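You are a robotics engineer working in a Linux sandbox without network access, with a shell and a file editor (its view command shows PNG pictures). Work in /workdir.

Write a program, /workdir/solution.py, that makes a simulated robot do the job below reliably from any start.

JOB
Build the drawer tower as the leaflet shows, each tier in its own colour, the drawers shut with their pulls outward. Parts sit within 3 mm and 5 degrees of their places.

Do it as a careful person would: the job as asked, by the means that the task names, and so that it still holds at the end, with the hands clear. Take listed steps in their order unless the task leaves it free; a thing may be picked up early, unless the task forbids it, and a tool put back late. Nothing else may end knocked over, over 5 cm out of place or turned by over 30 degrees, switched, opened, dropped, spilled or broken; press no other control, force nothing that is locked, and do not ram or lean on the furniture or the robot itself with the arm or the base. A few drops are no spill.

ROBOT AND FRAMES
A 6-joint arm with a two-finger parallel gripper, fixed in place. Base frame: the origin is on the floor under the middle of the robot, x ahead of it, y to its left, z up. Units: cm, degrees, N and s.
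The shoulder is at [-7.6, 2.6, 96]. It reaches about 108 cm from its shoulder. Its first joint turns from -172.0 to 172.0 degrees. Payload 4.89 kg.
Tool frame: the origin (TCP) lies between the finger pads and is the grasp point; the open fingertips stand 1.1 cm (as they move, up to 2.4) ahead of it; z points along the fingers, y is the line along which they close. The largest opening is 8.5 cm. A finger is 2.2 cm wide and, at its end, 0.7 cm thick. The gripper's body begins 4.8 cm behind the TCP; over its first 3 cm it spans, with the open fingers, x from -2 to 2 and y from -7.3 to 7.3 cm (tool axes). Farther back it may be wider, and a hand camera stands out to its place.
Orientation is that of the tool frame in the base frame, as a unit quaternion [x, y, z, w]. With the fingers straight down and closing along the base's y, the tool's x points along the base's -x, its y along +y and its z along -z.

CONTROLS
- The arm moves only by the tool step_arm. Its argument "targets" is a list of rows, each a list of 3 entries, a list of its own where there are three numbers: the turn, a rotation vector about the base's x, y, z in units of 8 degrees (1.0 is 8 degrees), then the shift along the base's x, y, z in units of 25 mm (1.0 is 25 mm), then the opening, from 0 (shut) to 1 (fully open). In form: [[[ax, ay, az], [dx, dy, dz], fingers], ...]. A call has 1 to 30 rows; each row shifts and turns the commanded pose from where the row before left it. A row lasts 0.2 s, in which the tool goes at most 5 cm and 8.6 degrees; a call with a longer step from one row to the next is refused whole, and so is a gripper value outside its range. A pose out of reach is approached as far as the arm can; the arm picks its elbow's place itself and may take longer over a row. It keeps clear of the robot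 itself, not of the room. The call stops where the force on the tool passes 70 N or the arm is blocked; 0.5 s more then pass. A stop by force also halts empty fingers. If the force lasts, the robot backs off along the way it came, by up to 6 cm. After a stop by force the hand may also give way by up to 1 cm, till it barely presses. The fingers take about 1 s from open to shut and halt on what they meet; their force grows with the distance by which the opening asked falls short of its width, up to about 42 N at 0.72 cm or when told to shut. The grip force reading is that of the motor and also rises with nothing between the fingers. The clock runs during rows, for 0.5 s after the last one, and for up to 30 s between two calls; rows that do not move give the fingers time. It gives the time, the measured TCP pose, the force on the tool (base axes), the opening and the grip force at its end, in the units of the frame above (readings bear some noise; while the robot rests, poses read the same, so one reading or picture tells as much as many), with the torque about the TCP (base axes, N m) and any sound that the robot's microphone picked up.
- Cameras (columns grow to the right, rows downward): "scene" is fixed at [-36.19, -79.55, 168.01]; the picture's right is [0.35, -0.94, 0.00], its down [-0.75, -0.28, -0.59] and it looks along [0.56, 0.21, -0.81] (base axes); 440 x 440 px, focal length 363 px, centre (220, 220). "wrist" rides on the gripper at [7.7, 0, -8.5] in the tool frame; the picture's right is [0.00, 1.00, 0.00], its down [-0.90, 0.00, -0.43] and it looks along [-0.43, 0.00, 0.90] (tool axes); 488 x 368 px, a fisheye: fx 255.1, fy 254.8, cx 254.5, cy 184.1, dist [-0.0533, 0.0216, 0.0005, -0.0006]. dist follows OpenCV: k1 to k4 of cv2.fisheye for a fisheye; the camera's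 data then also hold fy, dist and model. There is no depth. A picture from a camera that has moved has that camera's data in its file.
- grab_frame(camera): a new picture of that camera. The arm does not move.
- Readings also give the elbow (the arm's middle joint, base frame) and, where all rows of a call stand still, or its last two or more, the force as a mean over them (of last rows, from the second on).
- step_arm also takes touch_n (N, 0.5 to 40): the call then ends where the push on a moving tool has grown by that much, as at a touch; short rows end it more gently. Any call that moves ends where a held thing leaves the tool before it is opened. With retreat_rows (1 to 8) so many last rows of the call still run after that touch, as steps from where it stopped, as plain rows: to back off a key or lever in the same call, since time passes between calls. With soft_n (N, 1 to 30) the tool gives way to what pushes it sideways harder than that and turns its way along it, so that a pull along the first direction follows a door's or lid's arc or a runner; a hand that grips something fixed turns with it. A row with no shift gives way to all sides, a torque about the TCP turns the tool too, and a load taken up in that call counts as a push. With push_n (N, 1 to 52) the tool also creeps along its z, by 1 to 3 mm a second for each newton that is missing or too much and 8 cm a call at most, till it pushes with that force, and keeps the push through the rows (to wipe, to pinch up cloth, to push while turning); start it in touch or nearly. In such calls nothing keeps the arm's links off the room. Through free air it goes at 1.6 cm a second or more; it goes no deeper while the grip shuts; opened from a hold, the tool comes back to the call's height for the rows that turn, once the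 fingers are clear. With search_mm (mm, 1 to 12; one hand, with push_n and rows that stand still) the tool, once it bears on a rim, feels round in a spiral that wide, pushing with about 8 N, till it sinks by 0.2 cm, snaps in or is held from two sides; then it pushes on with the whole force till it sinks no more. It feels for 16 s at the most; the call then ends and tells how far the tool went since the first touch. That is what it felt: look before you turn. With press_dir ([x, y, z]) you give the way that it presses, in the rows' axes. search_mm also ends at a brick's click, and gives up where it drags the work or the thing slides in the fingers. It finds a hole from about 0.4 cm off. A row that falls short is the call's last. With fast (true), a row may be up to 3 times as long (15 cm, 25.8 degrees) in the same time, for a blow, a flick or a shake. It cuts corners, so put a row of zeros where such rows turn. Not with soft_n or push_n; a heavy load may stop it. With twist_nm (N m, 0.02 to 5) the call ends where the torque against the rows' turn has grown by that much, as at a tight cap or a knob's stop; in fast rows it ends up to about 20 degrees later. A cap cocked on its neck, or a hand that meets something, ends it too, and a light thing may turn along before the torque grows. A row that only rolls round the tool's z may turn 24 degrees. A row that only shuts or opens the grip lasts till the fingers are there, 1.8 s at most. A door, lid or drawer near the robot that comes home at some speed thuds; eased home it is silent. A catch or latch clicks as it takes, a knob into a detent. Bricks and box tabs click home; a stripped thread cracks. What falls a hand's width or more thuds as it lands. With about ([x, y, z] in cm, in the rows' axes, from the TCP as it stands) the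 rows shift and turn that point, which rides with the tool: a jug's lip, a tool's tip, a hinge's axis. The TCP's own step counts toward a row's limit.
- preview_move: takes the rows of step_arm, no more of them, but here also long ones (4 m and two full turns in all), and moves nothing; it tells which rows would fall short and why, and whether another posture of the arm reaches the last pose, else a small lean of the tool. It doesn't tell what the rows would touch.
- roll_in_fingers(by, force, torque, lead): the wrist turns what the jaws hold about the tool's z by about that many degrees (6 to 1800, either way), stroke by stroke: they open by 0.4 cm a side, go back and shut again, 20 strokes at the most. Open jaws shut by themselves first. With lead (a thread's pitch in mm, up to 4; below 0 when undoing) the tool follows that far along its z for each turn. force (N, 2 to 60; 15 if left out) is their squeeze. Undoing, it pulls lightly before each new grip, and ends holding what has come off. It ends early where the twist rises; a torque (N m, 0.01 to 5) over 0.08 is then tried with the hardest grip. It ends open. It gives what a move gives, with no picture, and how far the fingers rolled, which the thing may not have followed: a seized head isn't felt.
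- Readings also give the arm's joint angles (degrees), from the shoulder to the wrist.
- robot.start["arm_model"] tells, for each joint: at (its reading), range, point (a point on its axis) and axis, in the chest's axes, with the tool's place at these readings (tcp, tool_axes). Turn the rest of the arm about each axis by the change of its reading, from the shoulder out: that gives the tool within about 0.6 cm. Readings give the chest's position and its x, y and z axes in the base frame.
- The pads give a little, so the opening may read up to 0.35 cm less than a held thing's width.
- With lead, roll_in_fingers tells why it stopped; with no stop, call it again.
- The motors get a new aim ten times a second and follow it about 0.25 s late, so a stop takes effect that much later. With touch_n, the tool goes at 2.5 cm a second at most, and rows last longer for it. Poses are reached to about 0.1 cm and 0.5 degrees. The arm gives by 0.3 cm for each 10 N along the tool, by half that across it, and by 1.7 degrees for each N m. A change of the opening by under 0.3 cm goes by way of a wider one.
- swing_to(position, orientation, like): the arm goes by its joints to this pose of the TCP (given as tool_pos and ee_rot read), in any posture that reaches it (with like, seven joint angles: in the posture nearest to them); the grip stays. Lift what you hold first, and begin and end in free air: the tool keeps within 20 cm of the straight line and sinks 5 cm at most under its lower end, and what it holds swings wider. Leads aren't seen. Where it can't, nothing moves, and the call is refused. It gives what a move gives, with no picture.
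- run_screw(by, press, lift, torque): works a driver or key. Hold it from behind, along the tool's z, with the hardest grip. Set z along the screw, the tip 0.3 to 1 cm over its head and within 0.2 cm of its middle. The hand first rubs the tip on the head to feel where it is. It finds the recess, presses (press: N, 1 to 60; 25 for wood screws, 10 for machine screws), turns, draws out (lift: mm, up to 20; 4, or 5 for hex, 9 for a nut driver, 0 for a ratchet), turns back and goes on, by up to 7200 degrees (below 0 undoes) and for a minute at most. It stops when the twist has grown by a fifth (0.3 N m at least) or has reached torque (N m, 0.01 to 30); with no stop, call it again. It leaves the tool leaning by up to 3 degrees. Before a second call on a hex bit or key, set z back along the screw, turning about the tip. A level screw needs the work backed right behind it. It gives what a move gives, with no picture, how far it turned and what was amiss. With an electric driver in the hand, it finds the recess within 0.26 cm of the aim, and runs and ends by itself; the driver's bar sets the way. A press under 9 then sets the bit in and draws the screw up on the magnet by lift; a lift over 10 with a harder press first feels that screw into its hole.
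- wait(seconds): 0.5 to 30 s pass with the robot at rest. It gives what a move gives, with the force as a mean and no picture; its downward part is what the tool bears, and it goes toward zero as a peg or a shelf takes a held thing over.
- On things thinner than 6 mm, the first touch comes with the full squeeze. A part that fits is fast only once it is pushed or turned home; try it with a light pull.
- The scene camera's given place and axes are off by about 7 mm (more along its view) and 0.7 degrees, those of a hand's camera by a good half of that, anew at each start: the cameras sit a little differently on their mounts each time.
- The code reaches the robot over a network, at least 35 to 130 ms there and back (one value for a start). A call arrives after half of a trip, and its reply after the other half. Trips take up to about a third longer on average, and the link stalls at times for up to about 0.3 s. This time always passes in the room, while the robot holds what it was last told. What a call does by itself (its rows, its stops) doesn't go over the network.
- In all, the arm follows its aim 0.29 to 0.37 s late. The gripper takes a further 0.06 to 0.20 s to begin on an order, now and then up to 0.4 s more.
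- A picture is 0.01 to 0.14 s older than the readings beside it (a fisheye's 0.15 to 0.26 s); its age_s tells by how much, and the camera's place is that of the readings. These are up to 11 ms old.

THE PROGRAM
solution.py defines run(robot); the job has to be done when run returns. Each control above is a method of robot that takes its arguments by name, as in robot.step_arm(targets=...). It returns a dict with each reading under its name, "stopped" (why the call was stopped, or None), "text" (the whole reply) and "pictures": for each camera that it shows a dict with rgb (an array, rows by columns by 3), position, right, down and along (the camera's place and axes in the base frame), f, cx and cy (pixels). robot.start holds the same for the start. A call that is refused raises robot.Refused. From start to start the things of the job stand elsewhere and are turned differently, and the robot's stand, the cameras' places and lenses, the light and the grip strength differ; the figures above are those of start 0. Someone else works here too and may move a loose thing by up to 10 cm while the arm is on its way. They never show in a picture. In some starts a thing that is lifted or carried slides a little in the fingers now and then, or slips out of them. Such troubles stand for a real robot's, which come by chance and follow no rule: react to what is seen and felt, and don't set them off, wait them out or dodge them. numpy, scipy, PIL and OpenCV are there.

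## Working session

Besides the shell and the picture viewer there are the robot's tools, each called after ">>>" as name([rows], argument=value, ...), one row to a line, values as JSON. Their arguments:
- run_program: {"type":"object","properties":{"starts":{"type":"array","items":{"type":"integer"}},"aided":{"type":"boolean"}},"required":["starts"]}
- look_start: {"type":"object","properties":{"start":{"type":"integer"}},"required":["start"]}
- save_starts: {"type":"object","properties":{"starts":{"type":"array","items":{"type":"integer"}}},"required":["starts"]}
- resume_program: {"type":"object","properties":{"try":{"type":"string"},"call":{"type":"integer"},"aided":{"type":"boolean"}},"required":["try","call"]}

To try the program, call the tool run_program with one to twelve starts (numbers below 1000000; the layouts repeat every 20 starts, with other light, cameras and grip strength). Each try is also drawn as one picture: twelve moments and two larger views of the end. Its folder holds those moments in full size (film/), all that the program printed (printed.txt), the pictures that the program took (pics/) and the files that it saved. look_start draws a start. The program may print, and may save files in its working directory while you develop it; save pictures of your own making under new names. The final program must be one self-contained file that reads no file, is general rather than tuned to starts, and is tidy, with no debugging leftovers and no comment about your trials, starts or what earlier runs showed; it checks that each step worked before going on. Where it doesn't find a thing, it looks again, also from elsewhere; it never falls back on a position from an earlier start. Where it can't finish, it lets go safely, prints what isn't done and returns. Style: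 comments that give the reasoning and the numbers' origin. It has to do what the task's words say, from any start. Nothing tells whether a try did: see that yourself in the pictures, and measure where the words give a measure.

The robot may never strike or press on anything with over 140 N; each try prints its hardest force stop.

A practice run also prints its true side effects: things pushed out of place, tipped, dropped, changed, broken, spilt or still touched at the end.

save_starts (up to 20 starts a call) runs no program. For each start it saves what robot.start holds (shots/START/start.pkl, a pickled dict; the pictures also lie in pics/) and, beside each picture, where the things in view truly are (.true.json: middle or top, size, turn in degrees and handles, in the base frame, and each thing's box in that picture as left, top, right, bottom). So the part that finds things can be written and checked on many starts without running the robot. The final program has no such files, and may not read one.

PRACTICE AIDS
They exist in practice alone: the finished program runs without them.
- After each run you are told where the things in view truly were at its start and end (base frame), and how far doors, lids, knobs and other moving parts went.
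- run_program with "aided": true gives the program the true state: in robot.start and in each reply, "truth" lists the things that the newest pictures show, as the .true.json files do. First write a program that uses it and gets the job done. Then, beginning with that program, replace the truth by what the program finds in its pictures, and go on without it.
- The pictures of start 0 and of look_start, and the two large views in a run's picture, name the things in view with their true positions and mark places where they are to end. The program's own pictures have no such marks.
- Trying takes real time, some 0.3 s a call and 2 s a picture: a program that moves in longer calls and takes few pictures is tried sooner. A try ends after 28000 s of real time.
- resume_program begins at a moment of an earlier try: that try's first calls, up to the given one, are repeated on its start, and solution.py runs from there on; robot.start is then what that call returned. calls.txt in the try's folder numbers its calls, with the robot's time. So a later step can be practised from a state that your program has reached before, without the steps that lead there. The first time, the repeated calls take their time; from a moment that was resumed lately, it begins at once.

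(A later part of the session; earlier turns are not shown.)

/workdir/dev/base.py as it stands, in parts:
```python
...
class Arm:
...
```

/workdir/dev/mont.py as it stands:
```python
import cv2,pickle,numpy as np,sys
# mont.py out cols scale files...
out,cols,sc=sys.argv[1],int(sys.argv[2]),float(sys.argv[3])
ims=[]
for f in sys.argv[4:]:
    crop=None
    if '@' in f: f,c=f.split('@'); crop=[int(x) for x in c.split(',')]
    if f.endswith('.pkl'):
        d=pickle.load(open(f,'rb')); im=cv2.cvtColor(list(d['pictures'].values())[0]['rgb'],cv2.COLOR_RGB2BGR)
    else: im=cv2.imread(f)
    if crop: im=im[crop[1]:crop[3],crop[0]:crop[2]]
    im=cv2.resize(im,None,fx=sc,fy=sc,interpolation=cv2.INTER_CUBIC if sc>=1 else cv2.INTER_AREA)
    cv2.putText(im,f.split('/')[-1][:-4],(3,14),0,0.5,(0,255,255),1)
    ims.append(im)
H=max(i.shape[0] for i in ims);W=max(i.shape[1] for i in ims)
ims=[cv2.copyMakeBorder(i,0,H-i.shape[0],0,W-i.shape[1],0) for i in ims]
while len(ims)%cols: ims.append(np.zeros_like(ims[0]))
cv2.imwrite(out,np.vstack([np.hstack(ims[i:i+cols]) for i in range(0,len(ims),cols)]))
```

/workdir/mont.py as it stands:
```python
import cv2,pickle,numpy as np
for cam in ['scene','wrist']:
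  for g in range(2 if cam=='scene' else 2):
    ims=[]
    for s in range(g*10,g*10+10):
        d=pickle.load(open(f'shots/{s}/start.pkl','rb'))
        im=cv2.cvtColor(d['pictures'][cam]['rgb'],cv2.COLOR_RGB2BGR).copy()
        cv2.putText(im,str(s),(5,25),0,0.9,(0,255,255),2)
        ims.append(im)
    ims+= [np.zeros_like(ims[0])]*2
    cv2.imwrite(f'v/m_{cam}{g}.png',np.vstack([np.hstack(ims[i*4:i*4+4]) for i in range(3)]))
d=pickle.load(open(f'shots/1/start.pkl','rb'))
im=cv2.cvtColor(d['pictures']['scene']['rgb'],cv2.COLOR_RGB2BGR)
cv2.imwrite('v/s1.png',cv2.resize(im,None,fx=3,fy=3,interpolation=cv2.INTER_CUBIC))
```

View /workdir/v/a.png

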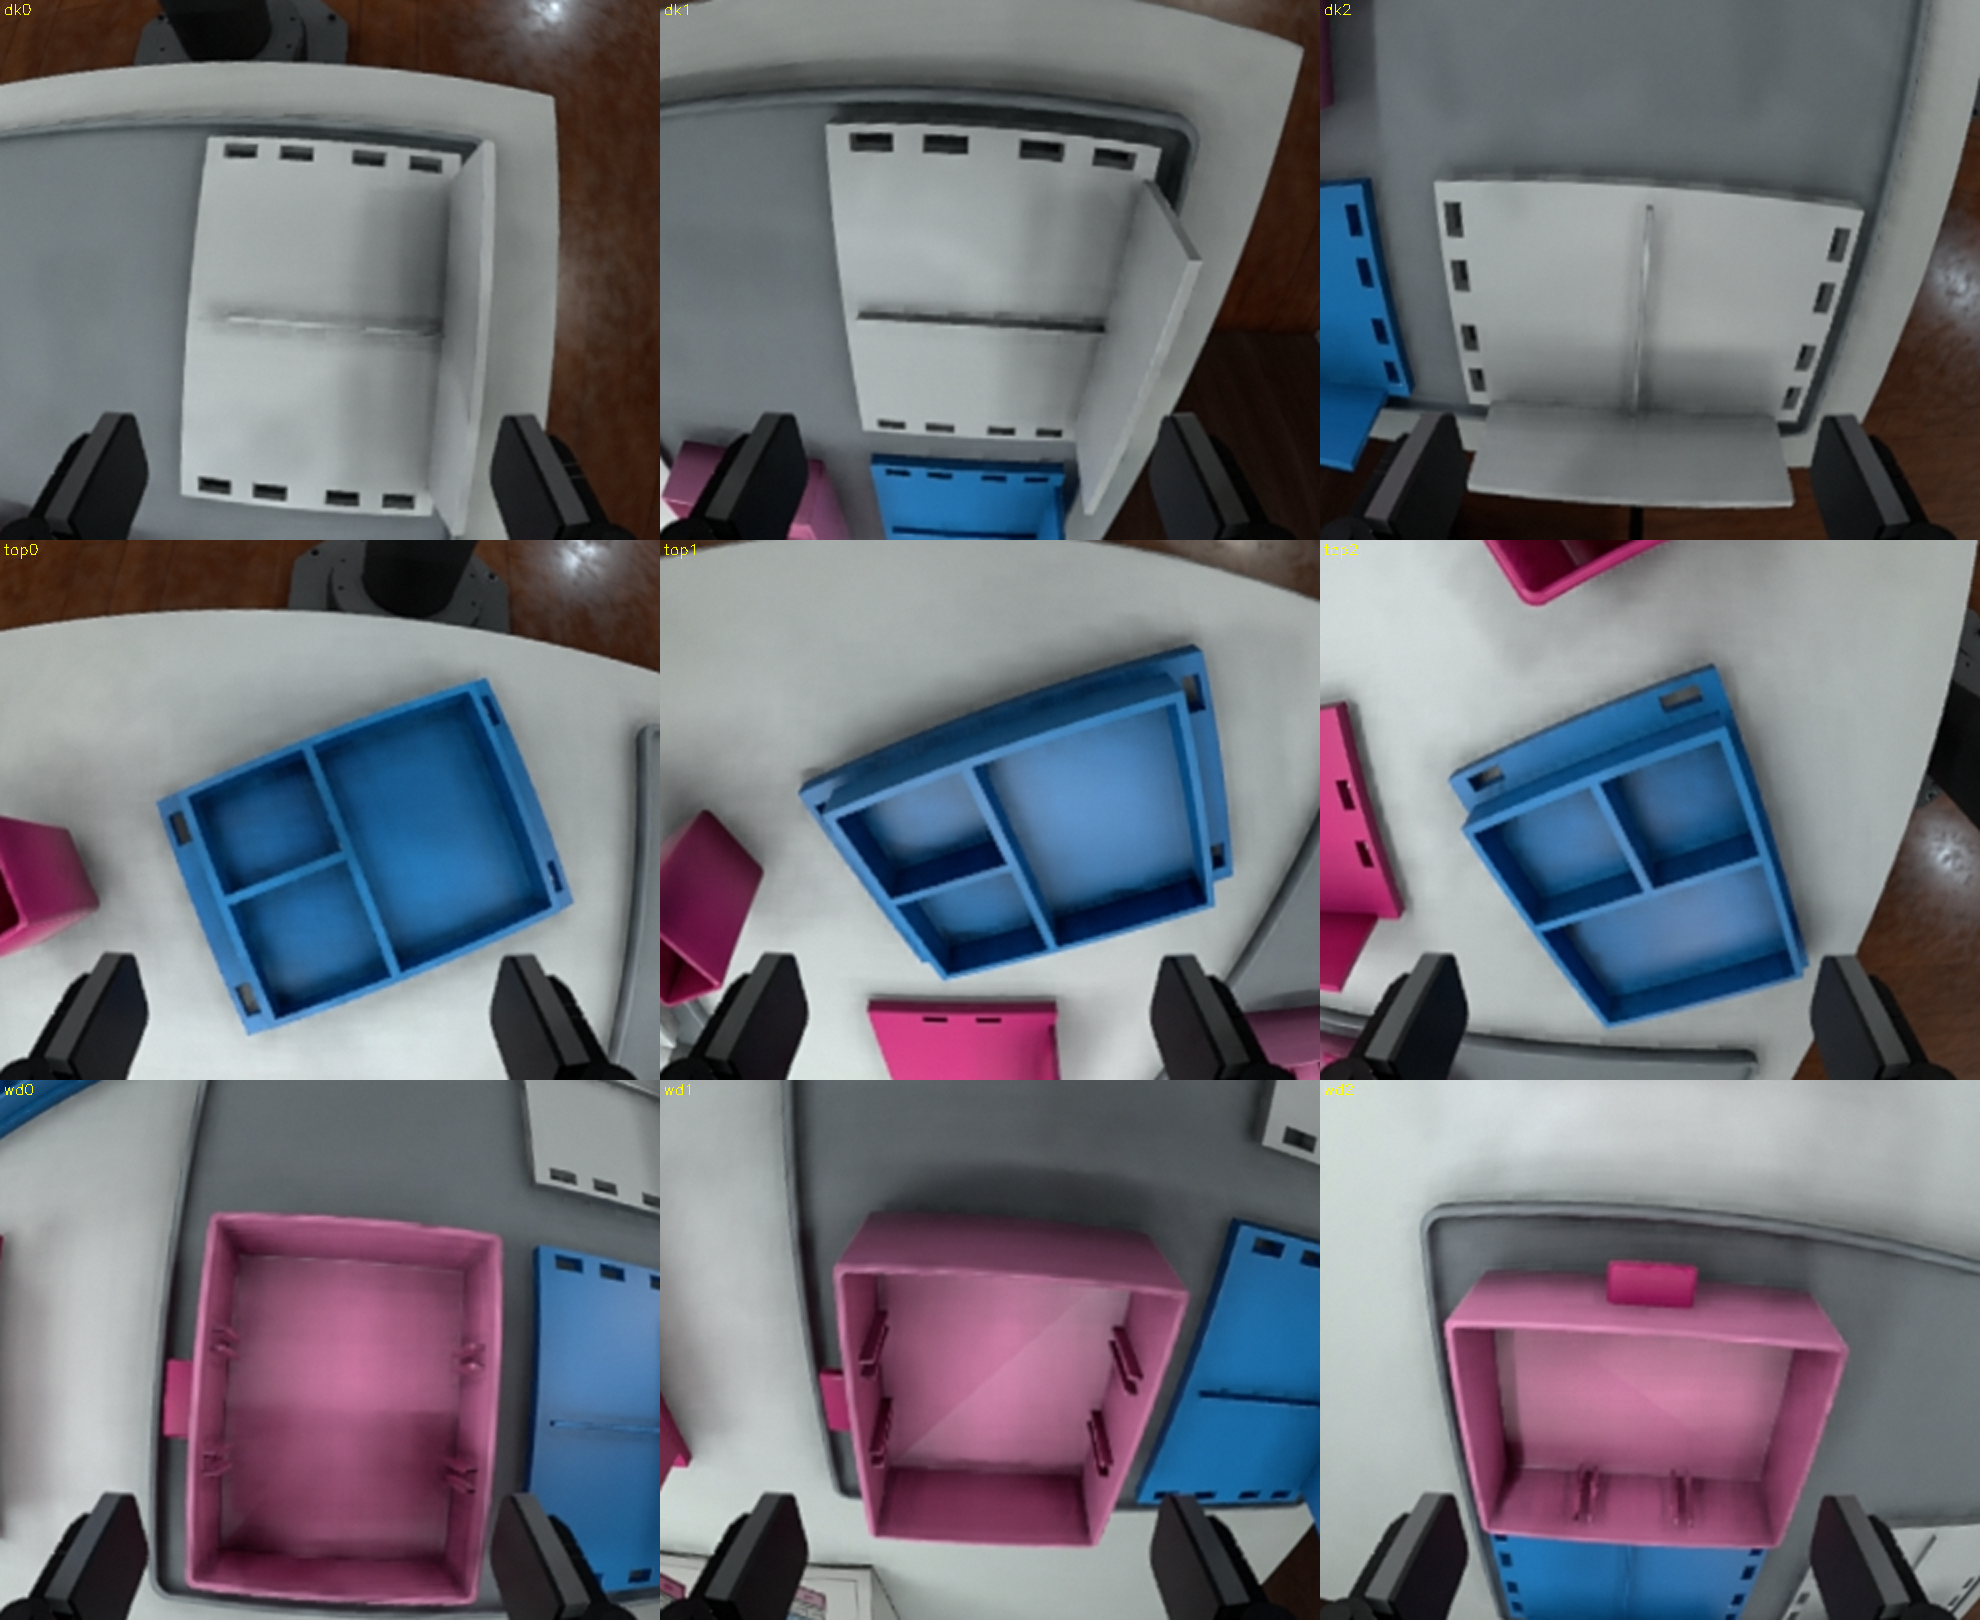

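View /workdir/v/b.png

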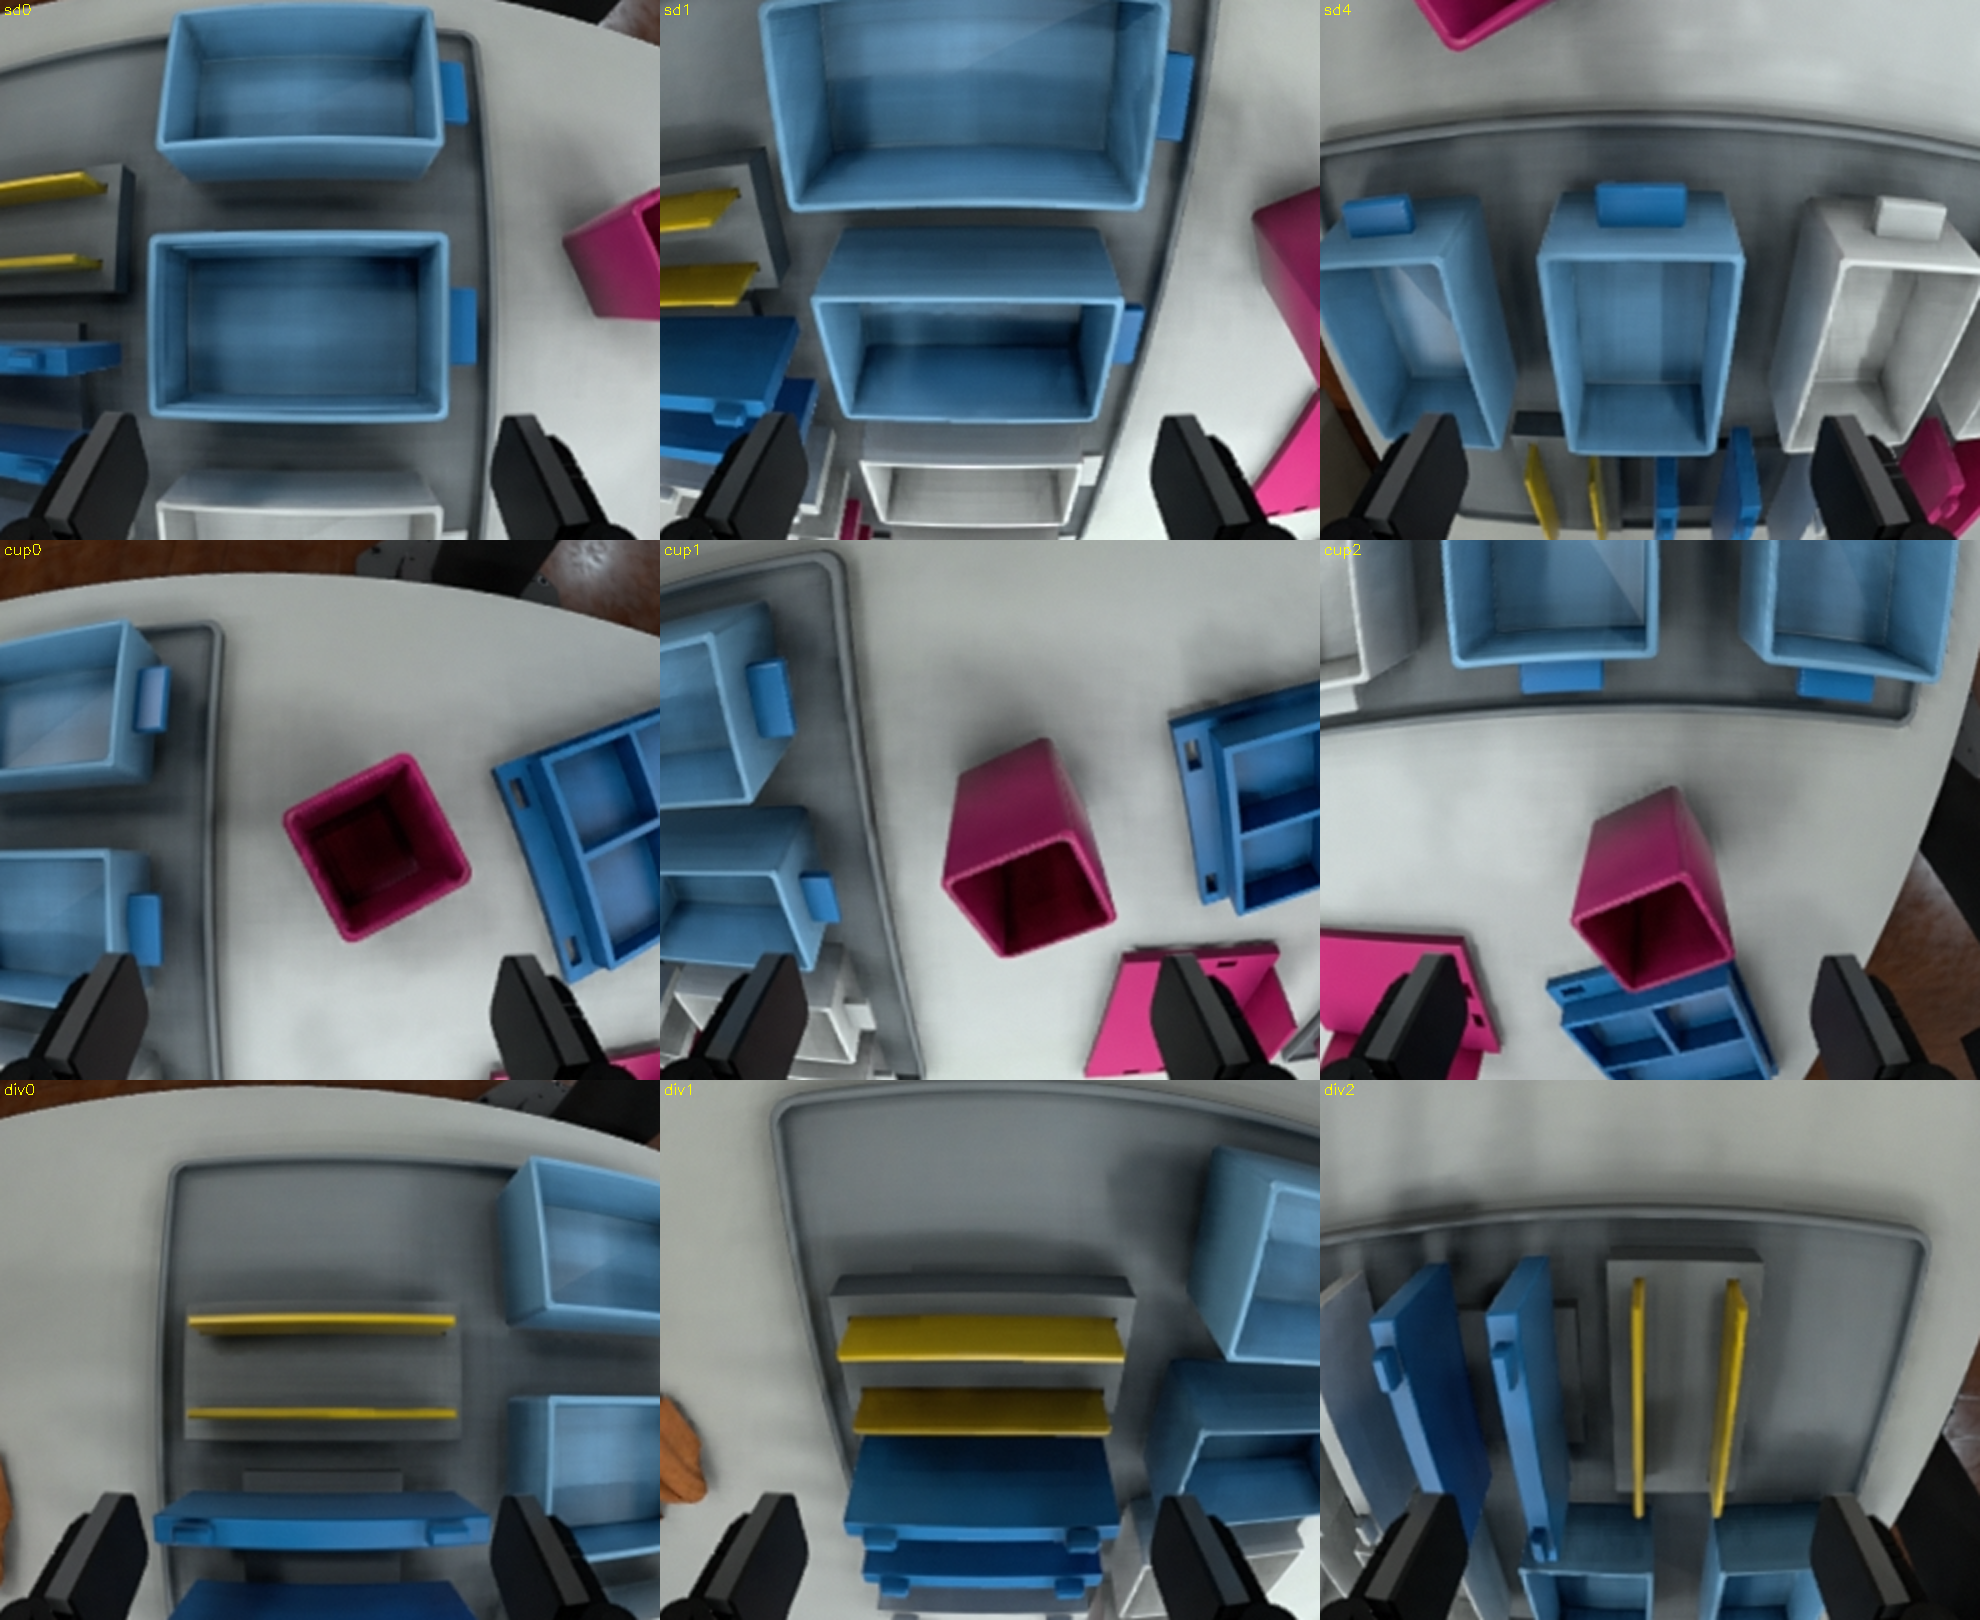

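```bash
cd /workdir; cat > dev/fitdims.py <<'E'
import numpy as np, cv2, pickle, glob, sys
from scipy.spatial.transform import Rotation as Rot
from scipy.ndimage import map_coordinates
np.set_printoptions(precision=3,suppress=True,linewidth=170)
def Rz(d): return Rot.from_euler('z',d,degrees=True).as_matrix()
class Shape:
    def __init__(s,add,cut=(),add2=()):
        B=np.array(list(add)+list(cut)+list(add2),float)
        s.g=[np.unique(np.round(B[:,2*a:2*a+2],4)) for a in range(3)]
        c=np.meshgrid(*[(g[1:]+g[:-1])/2 for g in s.g],indexing='ij')
        occ=np.zeros(c[0].shape,bool)
        for i,b in enumerate(B):
            m=np.all([(c[a]>b[2*a])&(c[a]<b[2*a+1]) for a in range(3)],0)
            occ[m]=not(len(add)<=i<len(add)+len(cut))
        s.occ=occ; s.g0=[g.copy() for g in s.g]
        o=np.pad(occ,1); s.E=[]
        for a in range(3):
            b,c_=(a+1)%3,(a+2)%3
            t=o.transpose(a,b,c_)
            for j in range(len(s.g[b])):
                for k in range(len(s.g[c_])):
                    q=t[1:-1,j:j+2,k:k+2].reshape(-1,4); n=q.sum(1)
                    code=np.where(n==1,q.argmax(1),np.where(n==3,4+q.argmin(1),-1))
                    i=0
                    while i<len(code):
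                        e=i
                        while e<len(code) and code[e]==code[i]: e+=1
                        if code[i]>=0: s.E.append((a,j,k,i,e,code[i]))
                        i=e
        # merged boxes
        left=occ.copy(); s.bi=[]
        while left.any():
            lo=np.argwhere(left)[0]; hi=lo+1
            for a in range(3):
                while hi[a]<occ.shape[a]:
                    h=hi.copy(); h[a]+=1
                    if occ[lo[0]:h[0],lo[1]:h[1],lo[2]:h[2]].all(): hi=h
                    else: break
            left[lo[0]:hi[0],lo[1]:hi[1],lo[2]:hi[2]]=False; s.bi.append((lo,hi))
        s.off=np.cumsum([0]+[len(g) for g in s.g])
    def boxes(s): return np.array([[[s.g[a][l[a]] for a in range(3)],[s.g[a][h[a]] for a in range(3)]] for l,h in s.bi])
    def samples(s,step=0.25):
        P=[];D=[];I=[];O=[];K=[]
        for a,j,k,i,e,code in s.E:
            b,c=(a+1)%3,(a+2)%3
            L=s.g[a][e]-s.g[a][i]
            if L<0.35: continue
            n=max(1,int((L-0.24)/step))
            for t in s.g[a][i]+0.12+(np.arange(n)+.5)/n*(L-0.24):
                p=np.zeros(3);p[a]=t;p[b]=s.g[b][j];p[c]=s.g[c][k]
                o=np.zeros(3); q=code%4; o[b]=1 if q//2 else -1; o[c]=1 if q%2 else -1
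                if code<4: o=-o
                P.append(p);D.append(np.eye(3)[a]);I.append((b,s.off[b]+j,c,s.off[c]+k));O.append(o);K.append(code<4)
        return np.array(P),np.array(D),np.array(I),np.array(O),np.array(K)
def sym(bs,ax):
    o=[]
    for b in bs:
        m=list(b); m[2*ax],m[2*ax+1]=-b[2*ax+1],-b[2*ax]; o+=[b,tuple(m)]
    return o
def project(c,X):
    r=np.hypot(X[:,0],X[:,1])+1e-12; th=np.arctan2(r,X[:,2]); k=c['dist']; t2=th*th
    td=th*(1+t2*(k[0]+t2*(k[1]+t2*(k[2]+t2*k[3]))))
    return np.stack([c['f']*td*X[:,0]/r+c['cx'],c['fy']*td*X[:,1]/r+c['cy']],1)
def hits(o,P,B):
    d=P-o; d[np.abs(d)<1e-9]=1e-9
    t0=(B[None,:,0]-o)/d[:,None]; t1=(B[None,:,1]-o)/d[:,None]
    lo=np.minimum(t0,t1).max(2); hi=np.maximum(t0,t1).min(2)
    return ((lo<hi)&(lo<1)&(hi>0)).any(1)
def load(f):
    d=pickle.load(open(f,'rb')); c=dict(d['pictures']['wrist'])
    c['R']=Rot.from_matrix(np.array([c['right'],c['down'],c['along']]).T).as_matrix(); c['name']=f.split('/')[-1][:-4]
    c['lin']=cv2.GaussianBlur((c['rgb']/255.).astype(np.float32)**GAM,(0,0),0.6)
    c['dx']=np.zeros(6)
    return c
GAM=float(sys.argv[2]) if len(sys.argv)>2 else 1.0
def campose(c,he):
    R=c['R']@Rot.from_rotvec(he[3:]+c['dx'][3:]).as_matrix(); return c['position']+c['R']@(he[:3]+c['dx'][:3]),R
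def measure(c,uv,n,rng):
    t=np.arange(-rng-1,rng+1.01,0.5); tan=np.stack([-n[:,1],n[:,0]],1); prof=0
    for w in(-1,0,1):
        q=(uv[:,None]+n[:,None]*t[None,:,None]+tan[:,None]*w).astype(np.float32)
        prof=prof+cv2.remap(c['lin'],q[...,0],q[...,1],cv2.INTER_CUBIC)/3
    g=np.linalg.norm(prof[:,2:]-prof[:,:-2],axis=2); tt=t[1:-1]
    pk=(g[:,1:-1]>=g[:,:-2])&(g[:,1:-1]>g[:,2:])
    sc=pk*np.sqrt(g[:,1:-1])*np.exp(-.5*(tt[1:-1]/(rng*.6))**2)
    i=sc.argmax(1)+1; r=np.arange(len(uv)); a,b,cc=g[r,i-1],g[r,i],g[r,i+1]
    d=tt[i]+0.5*0.5*(a-cc)/np.minimum(a-2*b+cc,-1e-9)
    return d,b*(sc.max(1)>0)
def solve(S,objs,cams,he,iters,free_dims=True,free_views=False,mask=None,verbose=True):
    names=list(S); so={};n=6+6*len(objs)
    for k in names: so[k]=n; n+=S[k].off[-1]
    vo=n; n+=6*len(cams)
    for rng in iters:
        H=np.zeros((n,n));gv=np.zeros(n);res=[]
        sm={k:S[k].samples() for k in names}; bx={k:S[k].boxes() for k in names}
        for ci,c in enumerate(cams):
            o,R=campose(c,he); c['draw']=[]
            for oi,(k,p,Ro) in enumerate(objs):
                if np.linalg.norm(p-o)>33: continue
                P,D,I,O,K=sm[k]; W=P@Ro.T+p; X=(W-o)@R; uv=project(c,X)
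                ok=(uv[:,0]>8)&(uv[:,0]<480)&(uv[:,1]>8)&(uv[:,1]<360)&(X[:,2]>0.55*np.linalg.norm(X,axis=1))
                ok[ok]&=~mask[uv[ok,1].astype(int),uv[ok,0].astype(int)]
                if ok.sum()<10: continue
                for k2,p2,R2 in objs:
                    if np.linalg.norm(p2-p)<20 and ok.any(): ok[ok]&=~hits((o-p2)@R2,((P[ok]+0.01*O[ok])@Ro.T+p-p2)@R2,bx[k2])
                if k=='div': ok&=P[:,2]>2.0
                if ok.sum()<5: continue
                P,D,I,O,K,W,X,uv=[x[ok] for x in(P,D,I,O,K,W,X,uv)]
                Jp=np.stack([(project(c,X+1e-3*e)-uv)/1e-3 for e in np.eye(3)],2)
                tn=np.einsum('nij,nj->ni',Jp,D@Ro.T@R); ln=np.linalg.norm(tn,axis=1); tn/=ln[:,None]; nn=np.stack([-tn[:,1],tn[:,0]],1)
                d,st=measure(c,uv,nn,rng)
                # crowded edges
                dd=uv[:,None]-uv[None]; along=np.abs(np.einsum('nmi,ni->nm',dd,tn)); across=np.abs(np.einsum('nmi,ni->nm',dd,nn))
                other=(I[:,None,1]!=I[None,:,1])|(I[:,None,3]!=I[None,:,3])
                crowd=((along<3)&(across<2.6)&other&(np.abs(tn@tn.T)>.8)).any(1)
                a=np.einsum('ni,nij->nj',nn,Jp); aw=a@R.T
                J=np.zeros((len(P),n))
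                J[:,:3]=-a; J[:,3:6]=np.cross(a,X); J[:,vo+6*ci:vo+6*ci+6]=J[:,:6]
                J[:,6+6*oi:9+6*oi]=aw; J[:,9+6*oi:12+6*oi]=np.cross(W-p,aw)
                al=aw@Ro; r=np.arange(len(P))
                J[r,so[k]+I[:,1]]=al[r,I[:,0]]; J[r,so[k]+I[:,3]]=al[r,I[:,2]]
                w=np.clip(st/0.08,0,1)**2*np.clip(1-(d/(rng*.8))**2,0,1)**2*np.where(K,1,.3)*np.where(crowd,0.03,1)*np.clip(ln/10,0,1)/0.3**2
                H+=J.T@(J*w[:,None]); gv+=J.T@(w*d); res.append(np.stack([d,w],1)); c['draw'].append((uv,nn,d,w))
        pr=np.zeros(n);x0=np.zeros(n)
        pr[:3]=1/.5**2;pr[3:6]=1/.01**2;x0[:6]=he
        for oi,(k,p,Ro) in enumerate(objs):
            pr[6+6*oi:12+6*oi]=[1,1,1e6,1e8 if k not in('div','pan') else 1e3,1e8 if k not in('div','pan') else 1e3,1]
        for k in names:
            pr[so[k]:so[k]+S[k].off[-1]]=1/.1**2 if free_dims else 1e9
            x0[so[k]:so[k]+S[k].off[-1]]=(np.concatenate(S[k].g)-np.concatenate(S[k].g0))*(free_dims)
        for ci,c in enumerate(cams):
            pr[vo+6*ci:vo+6*ci+6]=[1/.1**2]*3+[1/.003**2]*3 if free_views else 1e12
            x0[vo+6*ci:vo+6*ci+6]=c['dx']
        H+=np.diag(pr); dx=np.linalg.solve(H,gv-pr*x0)
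        he+=dx[:6]
        for oi,ob in enumerate(objs):
            ob[1]=ob[1]+dx[6+6*oi:9+6*oi]; ob[2]=Rot.from_rotvec(dx[9+6*oi:12+6*oi]).as_matrix()@ob[2]
        for k in names:
            for a in range(3): S[k].g[a]=S[k].g[a]+dx[so[k]+S[k].off[a]:so[k]+S[k].off[a+1]]
        for ci,c in enumerate(cams): c['dx']=c['dx']+dx[vo+6*ci:vo+6*ci+6]
        res=np.vstack(res)
        if verbose: print(rng,'rms %.3f'%np.sqrt((res[:,0]**2*res[:,1]).sum()/res[:,1].sum()),'n %.0f'%(res[:,1].sum()*.09),he[:3],np.degrees(he[3:]))
    return np.diag(H),so
def draw(c,sc=3):
    im=cv2.resize(c['rgb'][...,::-1],None,fx=sc,fy=sc,interpolation=cv2.INTER_CUBIC)
    for uv,nn,d,w in c['draw']:
        for u,ww in zip(uv,w): cv2.circle(im,tuple(np.round(((u+.5)*sc-.5)*16).astype(int)),16,(0,255,0) if ww>3 else (0,200,255),-1,cv2.LINE_AA,4)
    return im
def shapes():
    S={}
    def slots(ys,z0=-1,z1=1.0): return sym(sym([(6.38,6.88,y-.68,y+.68,z0,z1) for y in ys],0),1)
    S['base']=Shape([(-7.15,7.15,-5,5,0.2,.7),(-6.15,6.15,4.65,5,.7,5.5)],slots([1.45]))
    S['deck']=Shape([(-7.15,7.15,-5,5,0,.5),(-6.15,6.15,4.65,5,.5,5.3),(-.1,.1,-4.3,4.65,.5,.8)],slots([1.45,3.7]))
    S['top']=Shape([(-7.15,7.15,-5,5,0,.5),(-5.9,5.9,-4.7,4.7,.5,2.3)],slots([3.7])+[(-5.6,.6,-4.4,4.4,.5,3),(.9,5.6,-4.4,-.3,.5,3),(.9,5.6,0,4.4,.5,3)])
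    S['pan']=Shape([(-.45,.45,-5,5,.6,5.4)]+sym([(-.2,.2,3.1,4.3,5.4,6)],1))
    S['div']=Shape([(-.15,.15,-4.3,4.3,0,3.7)])
    S['sd']=Shape([(-2.9,2.9,-4.05,5.35,0,4.2),(-1.4,1.4,-5.35,-4.05,2,2.6)],[(-2.65,2.65,-3.8,5.1,.25,5)])
    S['wd']=Shape([(-6,6,-4.05,5.35,0,4.2),(-1.4,1.4,-5.35,-4.05,2,2.6)],[(-5.75,5.75,-3.8,5.1,.25,5)])
    S['cup']=Shape([(-2.1,2.1,-2.1,2.1,0,6)],[(-1.85,1.85,-1.85,1.85,.25,7)])
    return S
def gmask(cams):
    m=np.max([c['rgb'].max(2) for c in cams],0); med=np.median([c['rgb'].max(2) for c in cams],0)
    k=(med<75).astype(np.uint8); k=cv2.morphologyEx(k,cv2.MORPH_CLOSE,np.ones((7,7)))
    return cv2.dilate(k,np.ones((13,13)))>0
if __name__=='__main__':
    cams=[load(f) for f in sorted(glob.glob('runs/004_start19/*.pkl'))]
    mask=gmask(cams); S=shapes()
    O=lambda k,x,y,z,yaw:[k,np.array([x,y,z],float),Rz(yaw)]
    objs=[O('base',42.3,-57.1,75,-41),O('deck',53.7,-21.1,75.5,-45),O('deck',65.8,-33.3,75.5,-45),O('wd',56.5,-42.6,75.5,-45)]
    objs+=[O('pan',x,y,75.6,139) for x,y in[(8.7,-75.9),(11.4,-78.3),(14.1,-80.6),(16.8,-83),(19.6,-85.4),(22.3,-87.7)]]
    objs+=[O('sd',x,y,75.5,139) for x,y in[(9.8,-60),(16.2,-65.6),(22.7,-71.3),(29.2,-77)]]+[O('div',3.9,-71.7,75.5,139),O('div',6.2,-73.6,75.5,139)]
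    he=np.zeros(6)
    solve(S,objs,cams,he,[12,12,8,8,5,5,4,3],False,False,mask)
    pickle.dump((S,objs,he),open('dev/fit0.pk','wb'))
    C={c['name']:c for c in cams}
    def bp(c,u,v,z):
        o,R=campose(c,he); K=np.array([[c['f'],0,c['cx']],[0,c['fy'],c['cy']],[0,0,1]])
        x=cv2.fisheye.undistortPoints(np.array([[[u,v]]],float),K,c['dist'])[0,0]; r=R@[x[0],x[1],1]; return o+r*(z-o[2])/r[2]
    for u,v in[(158,802),(487,680),(572,902),(249,1033)]: print('top',bp(C['top0'],90+u/2-.25,20+(v-540)/2-.25,75.5))
    for u,v in[(282,818),(408,750),(474,875),(348,945)]: print('cup',bp(C['cup0'],90+u/2-.25,20+(v-540)/2-.25,81))
    cv2.imwrite('v/a.png',np.vstack([np.hstack([draw(C[n],2) for n in r]) for r in(('base1','dk1'),('pan2','sd4'))]))
E
time python3 dev/fitdims.py
```

```text
12 rms 2.851 n 15612 [ 0.168 -0.009  0.262] [-0.256 -0.045 -0.085]
12 rms 2.179 n 18339 [ 0.263 -0.063  0.428] [-0.553 -0.067 -0.081]
8 rms 1.348 n 18571 [ 0.295 -0.071  0.458] [-0.647 -0.076 -0.073]
8 rms 1.252 n 18827 [ 0.31  -0.071  0.468] [-0.673 -0.088 -0.06 ]
5 rms 0.851 n 18067 [ 0.307 -0.053  0.455] [-0.662 -0.068 -0.045]
5 rms 0.794 n 18260 [ 0.306 -0.04   0.451] [-0.641 -0.055 -0.043]
4 rms 0.680 n 17758 [ 0.303 -0.033  0.446] [-0.637 -0.043 -0.039]
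3 rms 0.585 n 16703 [ 0.301 -0.03   0.442] [-0.64  -0.038 -0.038]
top [ 23.459 -47.798  75.5  ]
top [ 28.247 -34.239  75.5  ]
top [ 37.605 -37.52   75.5  ]
top [ 32.89  -51.093  75.5  ]
cup [ 20.116 -55.711  81.   ]
cup [ 20.995 -51.596  81.   ]
cup [ 25.065 -52.536  81.   ]
cup [ 24.14  -56.687  81.   ]
real	0m32.363s
user	1m0.173s
sys	0m0.756s
```

```bash
cd /workdir; cat > dev/fit2.py <<'E'
import os; os.environ['OMP_NUM_THREADS']='1'; os.environ['OPENBLAS_NUM_THREADS']='1'
from fitdims import *
cams=[load(f) for f in sorted(glob.glob('runs/004_start19/*.pkl'))]
mask=gmask(cams)
S,objs,he=pickle.load(open('dev/fit0.pk','rb'))
S=shapes()
objs+=[['top',np.array([30.55,-42.66,75]),Rz(70.6+180)],['cup',np.array([22.58,-54.13,75]),Rz(77.7)]]
solve(S,objs,cams,he,[6,5,4],False,False,mask,False)
solve(S,objs,cams,he,[5,4,4,3,3],True,False,mask)
info,so=solve(S,objs,cams,he,[3,3,2.5,2.5],True,True,mask)
for k,s in S.items():
    print(k)
    for a in range(3):
        print('   ','xyz'[a],'  '.join('%.2f>%.3f%s'%(g0,g,'' if info[so[k]+s.off[a]+i]>3e4 else '?') for i,(g0,g) in enumerate(zip(s.g0[a],s.g[a]))))
for k,p,R in objs: print(k,p,Rot.from_matrix(R).as_euler('xyz',degrees=True))
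d=np.array([c['dx'] for c in cams]); print(d[:,:3].std(0),np.degrees(d[:,3:].std(0)))
C={c['name']:c for c in cams}
pickle.dump((S,objs,he,{c['name']:c['dx'] for c in cams}),open('dev/fit1.pk','wb'))
cv2.imwrite('v/a.png',np.vstack([np.hstack([draw(C[n],3)[100:850,280:1230] for n in r]) for r in(('base1','top1'),('pan1','sd4'))]))
E
time python3 dev/fit2.py
```

```text
5 rms 0.827 n 22171 [ 0.31  -0.053  0.471] [-0.681 -0.065 -0.037]
4 rms 0.523 n 21676 [ 0.303 -0.06   0.476] [-0.708 -0.048 -0.037]
4 rms 0.458 n 22222 [ 0.299 -0.063  0.473] [-0.72  -0.038 -0.033]
3 rms 0.376 n 22327 [ 0.296 -0.063  0.472] [-0.716 -0.029 -0.035]
3 rms 0.363 n 22679 [ 0.295 -0.062  0.472] [-0.713 -0.025 -0.036]
3 rms 0.360 n 22714 [ 0.292 -0.076  0.505] [-0.682 -0.042 -0.074]
3 rms 0.320 n 23032 [ 0.291 -0.075  0.504] [-0.678 -0.046 -0.08 ]
2.5 rms 0.295 n 22678 [ 0.29  -0.076  0.507] [-0.675 -0.043 -0.08 ]
2.5 rms 0.293 n 22715 [ 0.291 -0.077  0.507] [-0.676 -0.044 -0.081]
base
    x -7.15>-7.160  -6.88>-6.861  -6.38>-6.255  -6.15>-6.007  6.15>6.011  6.38>6.256  6.88>6.868  7.15>7.148
    y -5.00>-4.987  -2.13>-2.052?  -0.77>-0.745?  0.77>0.756?  2.13>2.066?  4.65>4.622  5.00>4.990
    z -1.00>-1.000?  0.20>0.057  0.70>0.793  1.00>1.000?  5.50>5.354
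deck
    x -7.15>-7.141  -6.88>-6.838  -6.38>-6.247  -6.15>-6.019  -0.10>-0.050  0.10>-0.035?  6.15>6.044  6.38>6.267  6.88>6.864  7.15>7.156
    y -5.00>-4.985  -4.38>-4.246?  -4.30>-4.385?  -3.02>-2.945  -2.13>-2.045?  -0.77>-0.743?  0.77>0.763?  2.13>2.060?  3.02>2.967?  4.38>4.258?  4.65>4.634  5.00>5.001
    z -1.00>-1.000?  0.00>-0.226  0.50>0.524  0.80>0.950?  1.00>1.000?  5.30>5.072
top
    x -7.15>-7.172  -6.88>-6.878  -6.38>-6.296?  -5.90>-5.832  -5.60>-5.525  0.60>0.678  0.90>1.025  5.60>5.457  5.90>5.802  6.38>6.248  6.88>6.846  7.15>7.148
    y -5.00>-4.969  -4.70>-4.587  -4.40>-4.279  -4.38>-4.245?  -3.02>-2.926?  -0.30>-0.438  0.00>-0.099  3.02>2.968?  4.38>4.285?  4.40>4.327  4.70>4.633  5.00>5.031
    z -1.00>-1.000?  0.00>-0.014  0.50>0.708  1.00>1.000?  2.30>2.331  3.00>3.000?
pan
    x -0.45>-0.561  -0.20>-0.285  0.20>0.034  0.45>0.301
    y -5.00>-4.969  -4.30>-4.204  -3.10>-2.960  3.10>2.954?  4.30>4.218  5.00>4.947
    z 0.60>0.761  5.40>5.324  6.00>6.054
div
    x -0.15>-0.098  0.15>0.134
    y -4.30>-4.303  4.30>4.303
    z 0.00>0.000?  3.70>3.670
sd
    x -2.90>-2.859  -2.65>-2.635  -1.40>-1.262  1.40>1.266  2.65>2.637  2.90>2.869
    y -5.35>-5.331  -4.05>-4.002  -3.80>-3.782  5.10>5.074  5.35>5.290
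    z 0.00>0.000  0.25>0.280  2.00>2.308  2.60>2.677  4.20>4.125  5.00>5.000?
wd
    x -6.00>-5.945  -5.75>-5.727  -1.40>-1.270  1.40>1.271?  5.75>5.724  6.00>5.947
    y -5.35>-5.322  -4.05>-4.008  -3.80>-3.789  5.10>5.076  5.35>5.293
    z 0.00>-0.010  0.25>0.241?  2.00>2.256?  2.60>2.660?  4.20>4.119  5.00>5.000?
cup
    x -2.10>-1.969  -1.85>-1.877?  1.85>1.888?  2.10>1.958
    y -2.10>-1.998  -1.85>-1.909  1.85>1.860  2.10>2.047
    z 0.00>-0.027  0.25>0.114?  6.00>6.069  7.00>7.000?
base [ 42.316 -57.191  75.131] [ -0.265   0.044 -41.138]
deck [ 53.66  -21.157  75.661] [ -0.271   0.005 -45.067]
deck [ 65.816 -33.332  75.657] [ -0.115   0.023 -45.056]
wd [ 56.519 -42.614  75.507] [ -0.117  -0.085 -45.07 ]
pan [  8.638 -75.86   75.525] [  0.17   -0.059 138.747]
pan [ 11.356 -78.238  75.523] [  0.115   0.169 138.68 ]
pan [ 14.052 -80.601  75.521] [  0.176   0.126 138.667]
pan [ 16.749 -82.977  75.531] [  0.333   0.05  138.572]
pan [ 19.478 -85.355  75.518] [  0.16    0.166 138.648]
pan [ 21.779 -87.421  75.525] [  0.415  -5.371 138.52 ]
sd [  9.784 -60.054  75.509] [  0.025  -0.045 138.781]
sd [ 16.247 -65.721  75.516] [  0.08   -0.09  138.723]
sd [ 22.731 -71.393  75.522] [  0.047   0.18  138.725]
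sd [ 29.2   -77.053  75.512] [ -0.082  -0.05  138.515]
div [  3.921 -71.734  75.517] [  0.302  -0.28  138.716]
div [  6.212 -73.734  75.519] [  0.301   0.675 138.562]
top [ 30.444 -42.701  74.999] [   0.013   -0.073 -109.17 ]
cup [ 22.491 -54.171  75.094] [-0.055 -0.061 76.173]
[0.043 0.046 0.042] [0.131 0.107 0.067]
real	1m1.939s
user	1m0.541s
sys	0m1.282s
```

View /workdir/v/a.png

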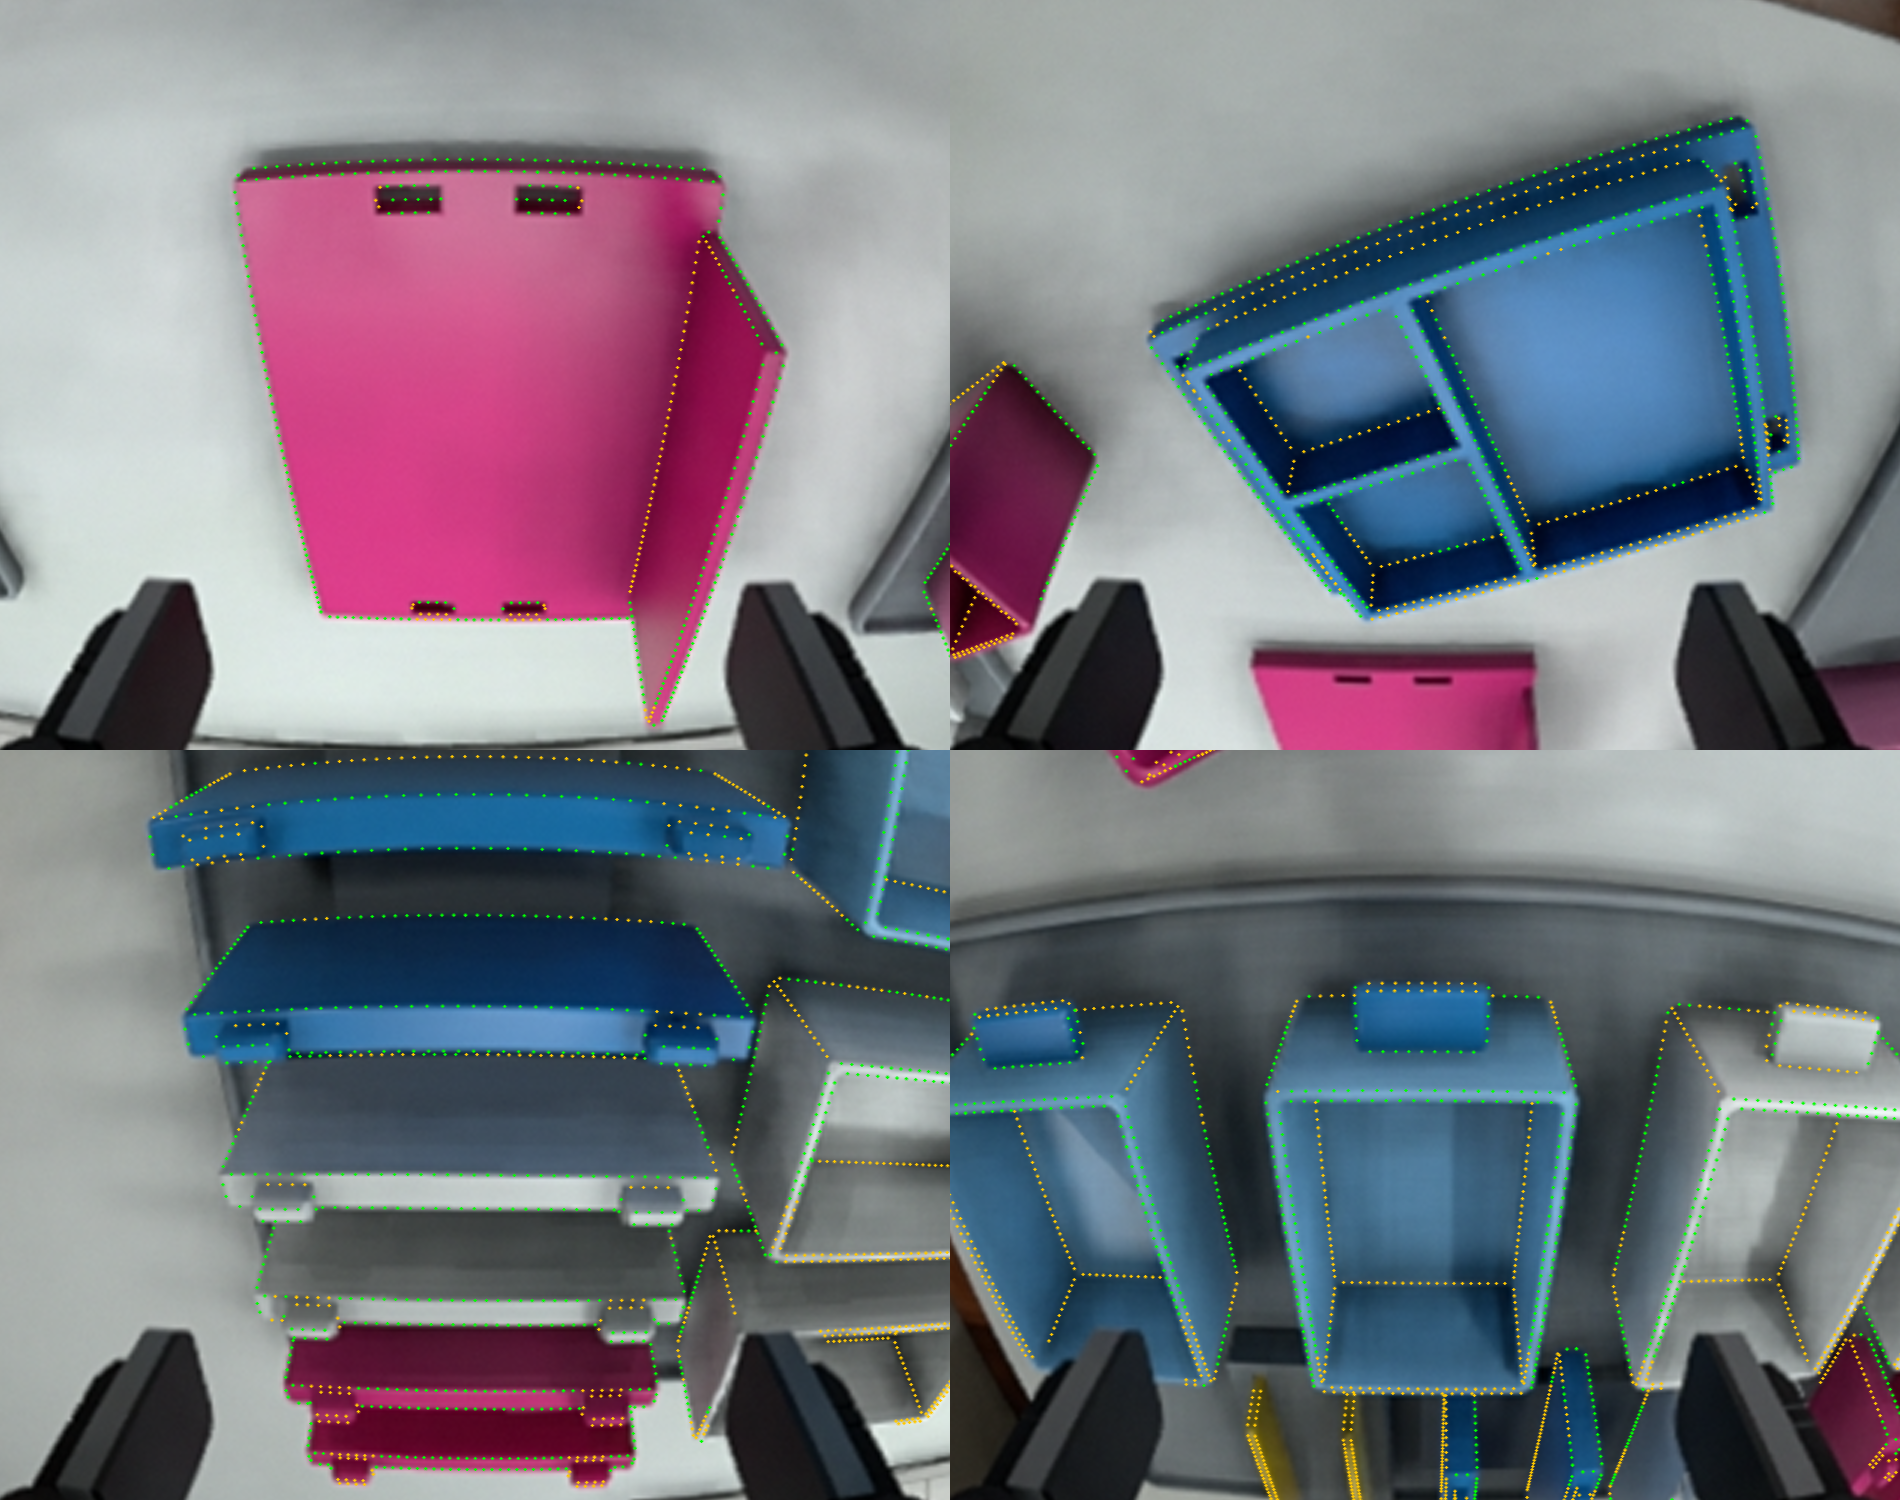

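```bash
cd /workdir
cat > dev/e3.py <<'E'
def run(robot):
    a=Arm(robot); rng=np.random.default_rng(0)
    z=[[[0,0,0],[0,0,0],1.0]]
    cmd=np.array(robot.start['tool_pos']); log=[]
    def mv(d,n=1,hold=2,tag='',**kw):
        nonlocal cmd
        d=np.array(d,float)
        r=robot.step_arm(targets=[[[0,0,0],list(d/n/2.5),1.0]]*n+z*hold,**kw); cmd=cmd+d
        log.append((tag,r['time'],cmd.copy(),np.array(r['tool_pos']),r['joint angles'],r['ee_rot']))
        return np.array(r['tool_pos'])
    T=np.array([42,-52,88.])
    mv(T-cmd,10,3,'go')
    for i in range(3): mv([0,0,0],1,10,'wait')
    for ax in (0,2):
        for s in (1,-1):
            for i in range(14): mv(np.eye(3)[ax]*0.03*s,1,1,'step%d'%ax)
    for k in range(8):
        t=T+rng.uniform(-4,4,3)*[1,1,.3]
        p=mv(t-cmd,4,3,'jump')
        for i in range(4): p=mv(t-p,1,2,'corr %s'%(t-p))
        for i in range(3): p=mv([0,0,-.5],3,1,'down')
    pickle.dump(log,open('log.pk','wb'))
E
cat dev/base.py dev/e3.py > solution.py
```

```text
(no output)
```

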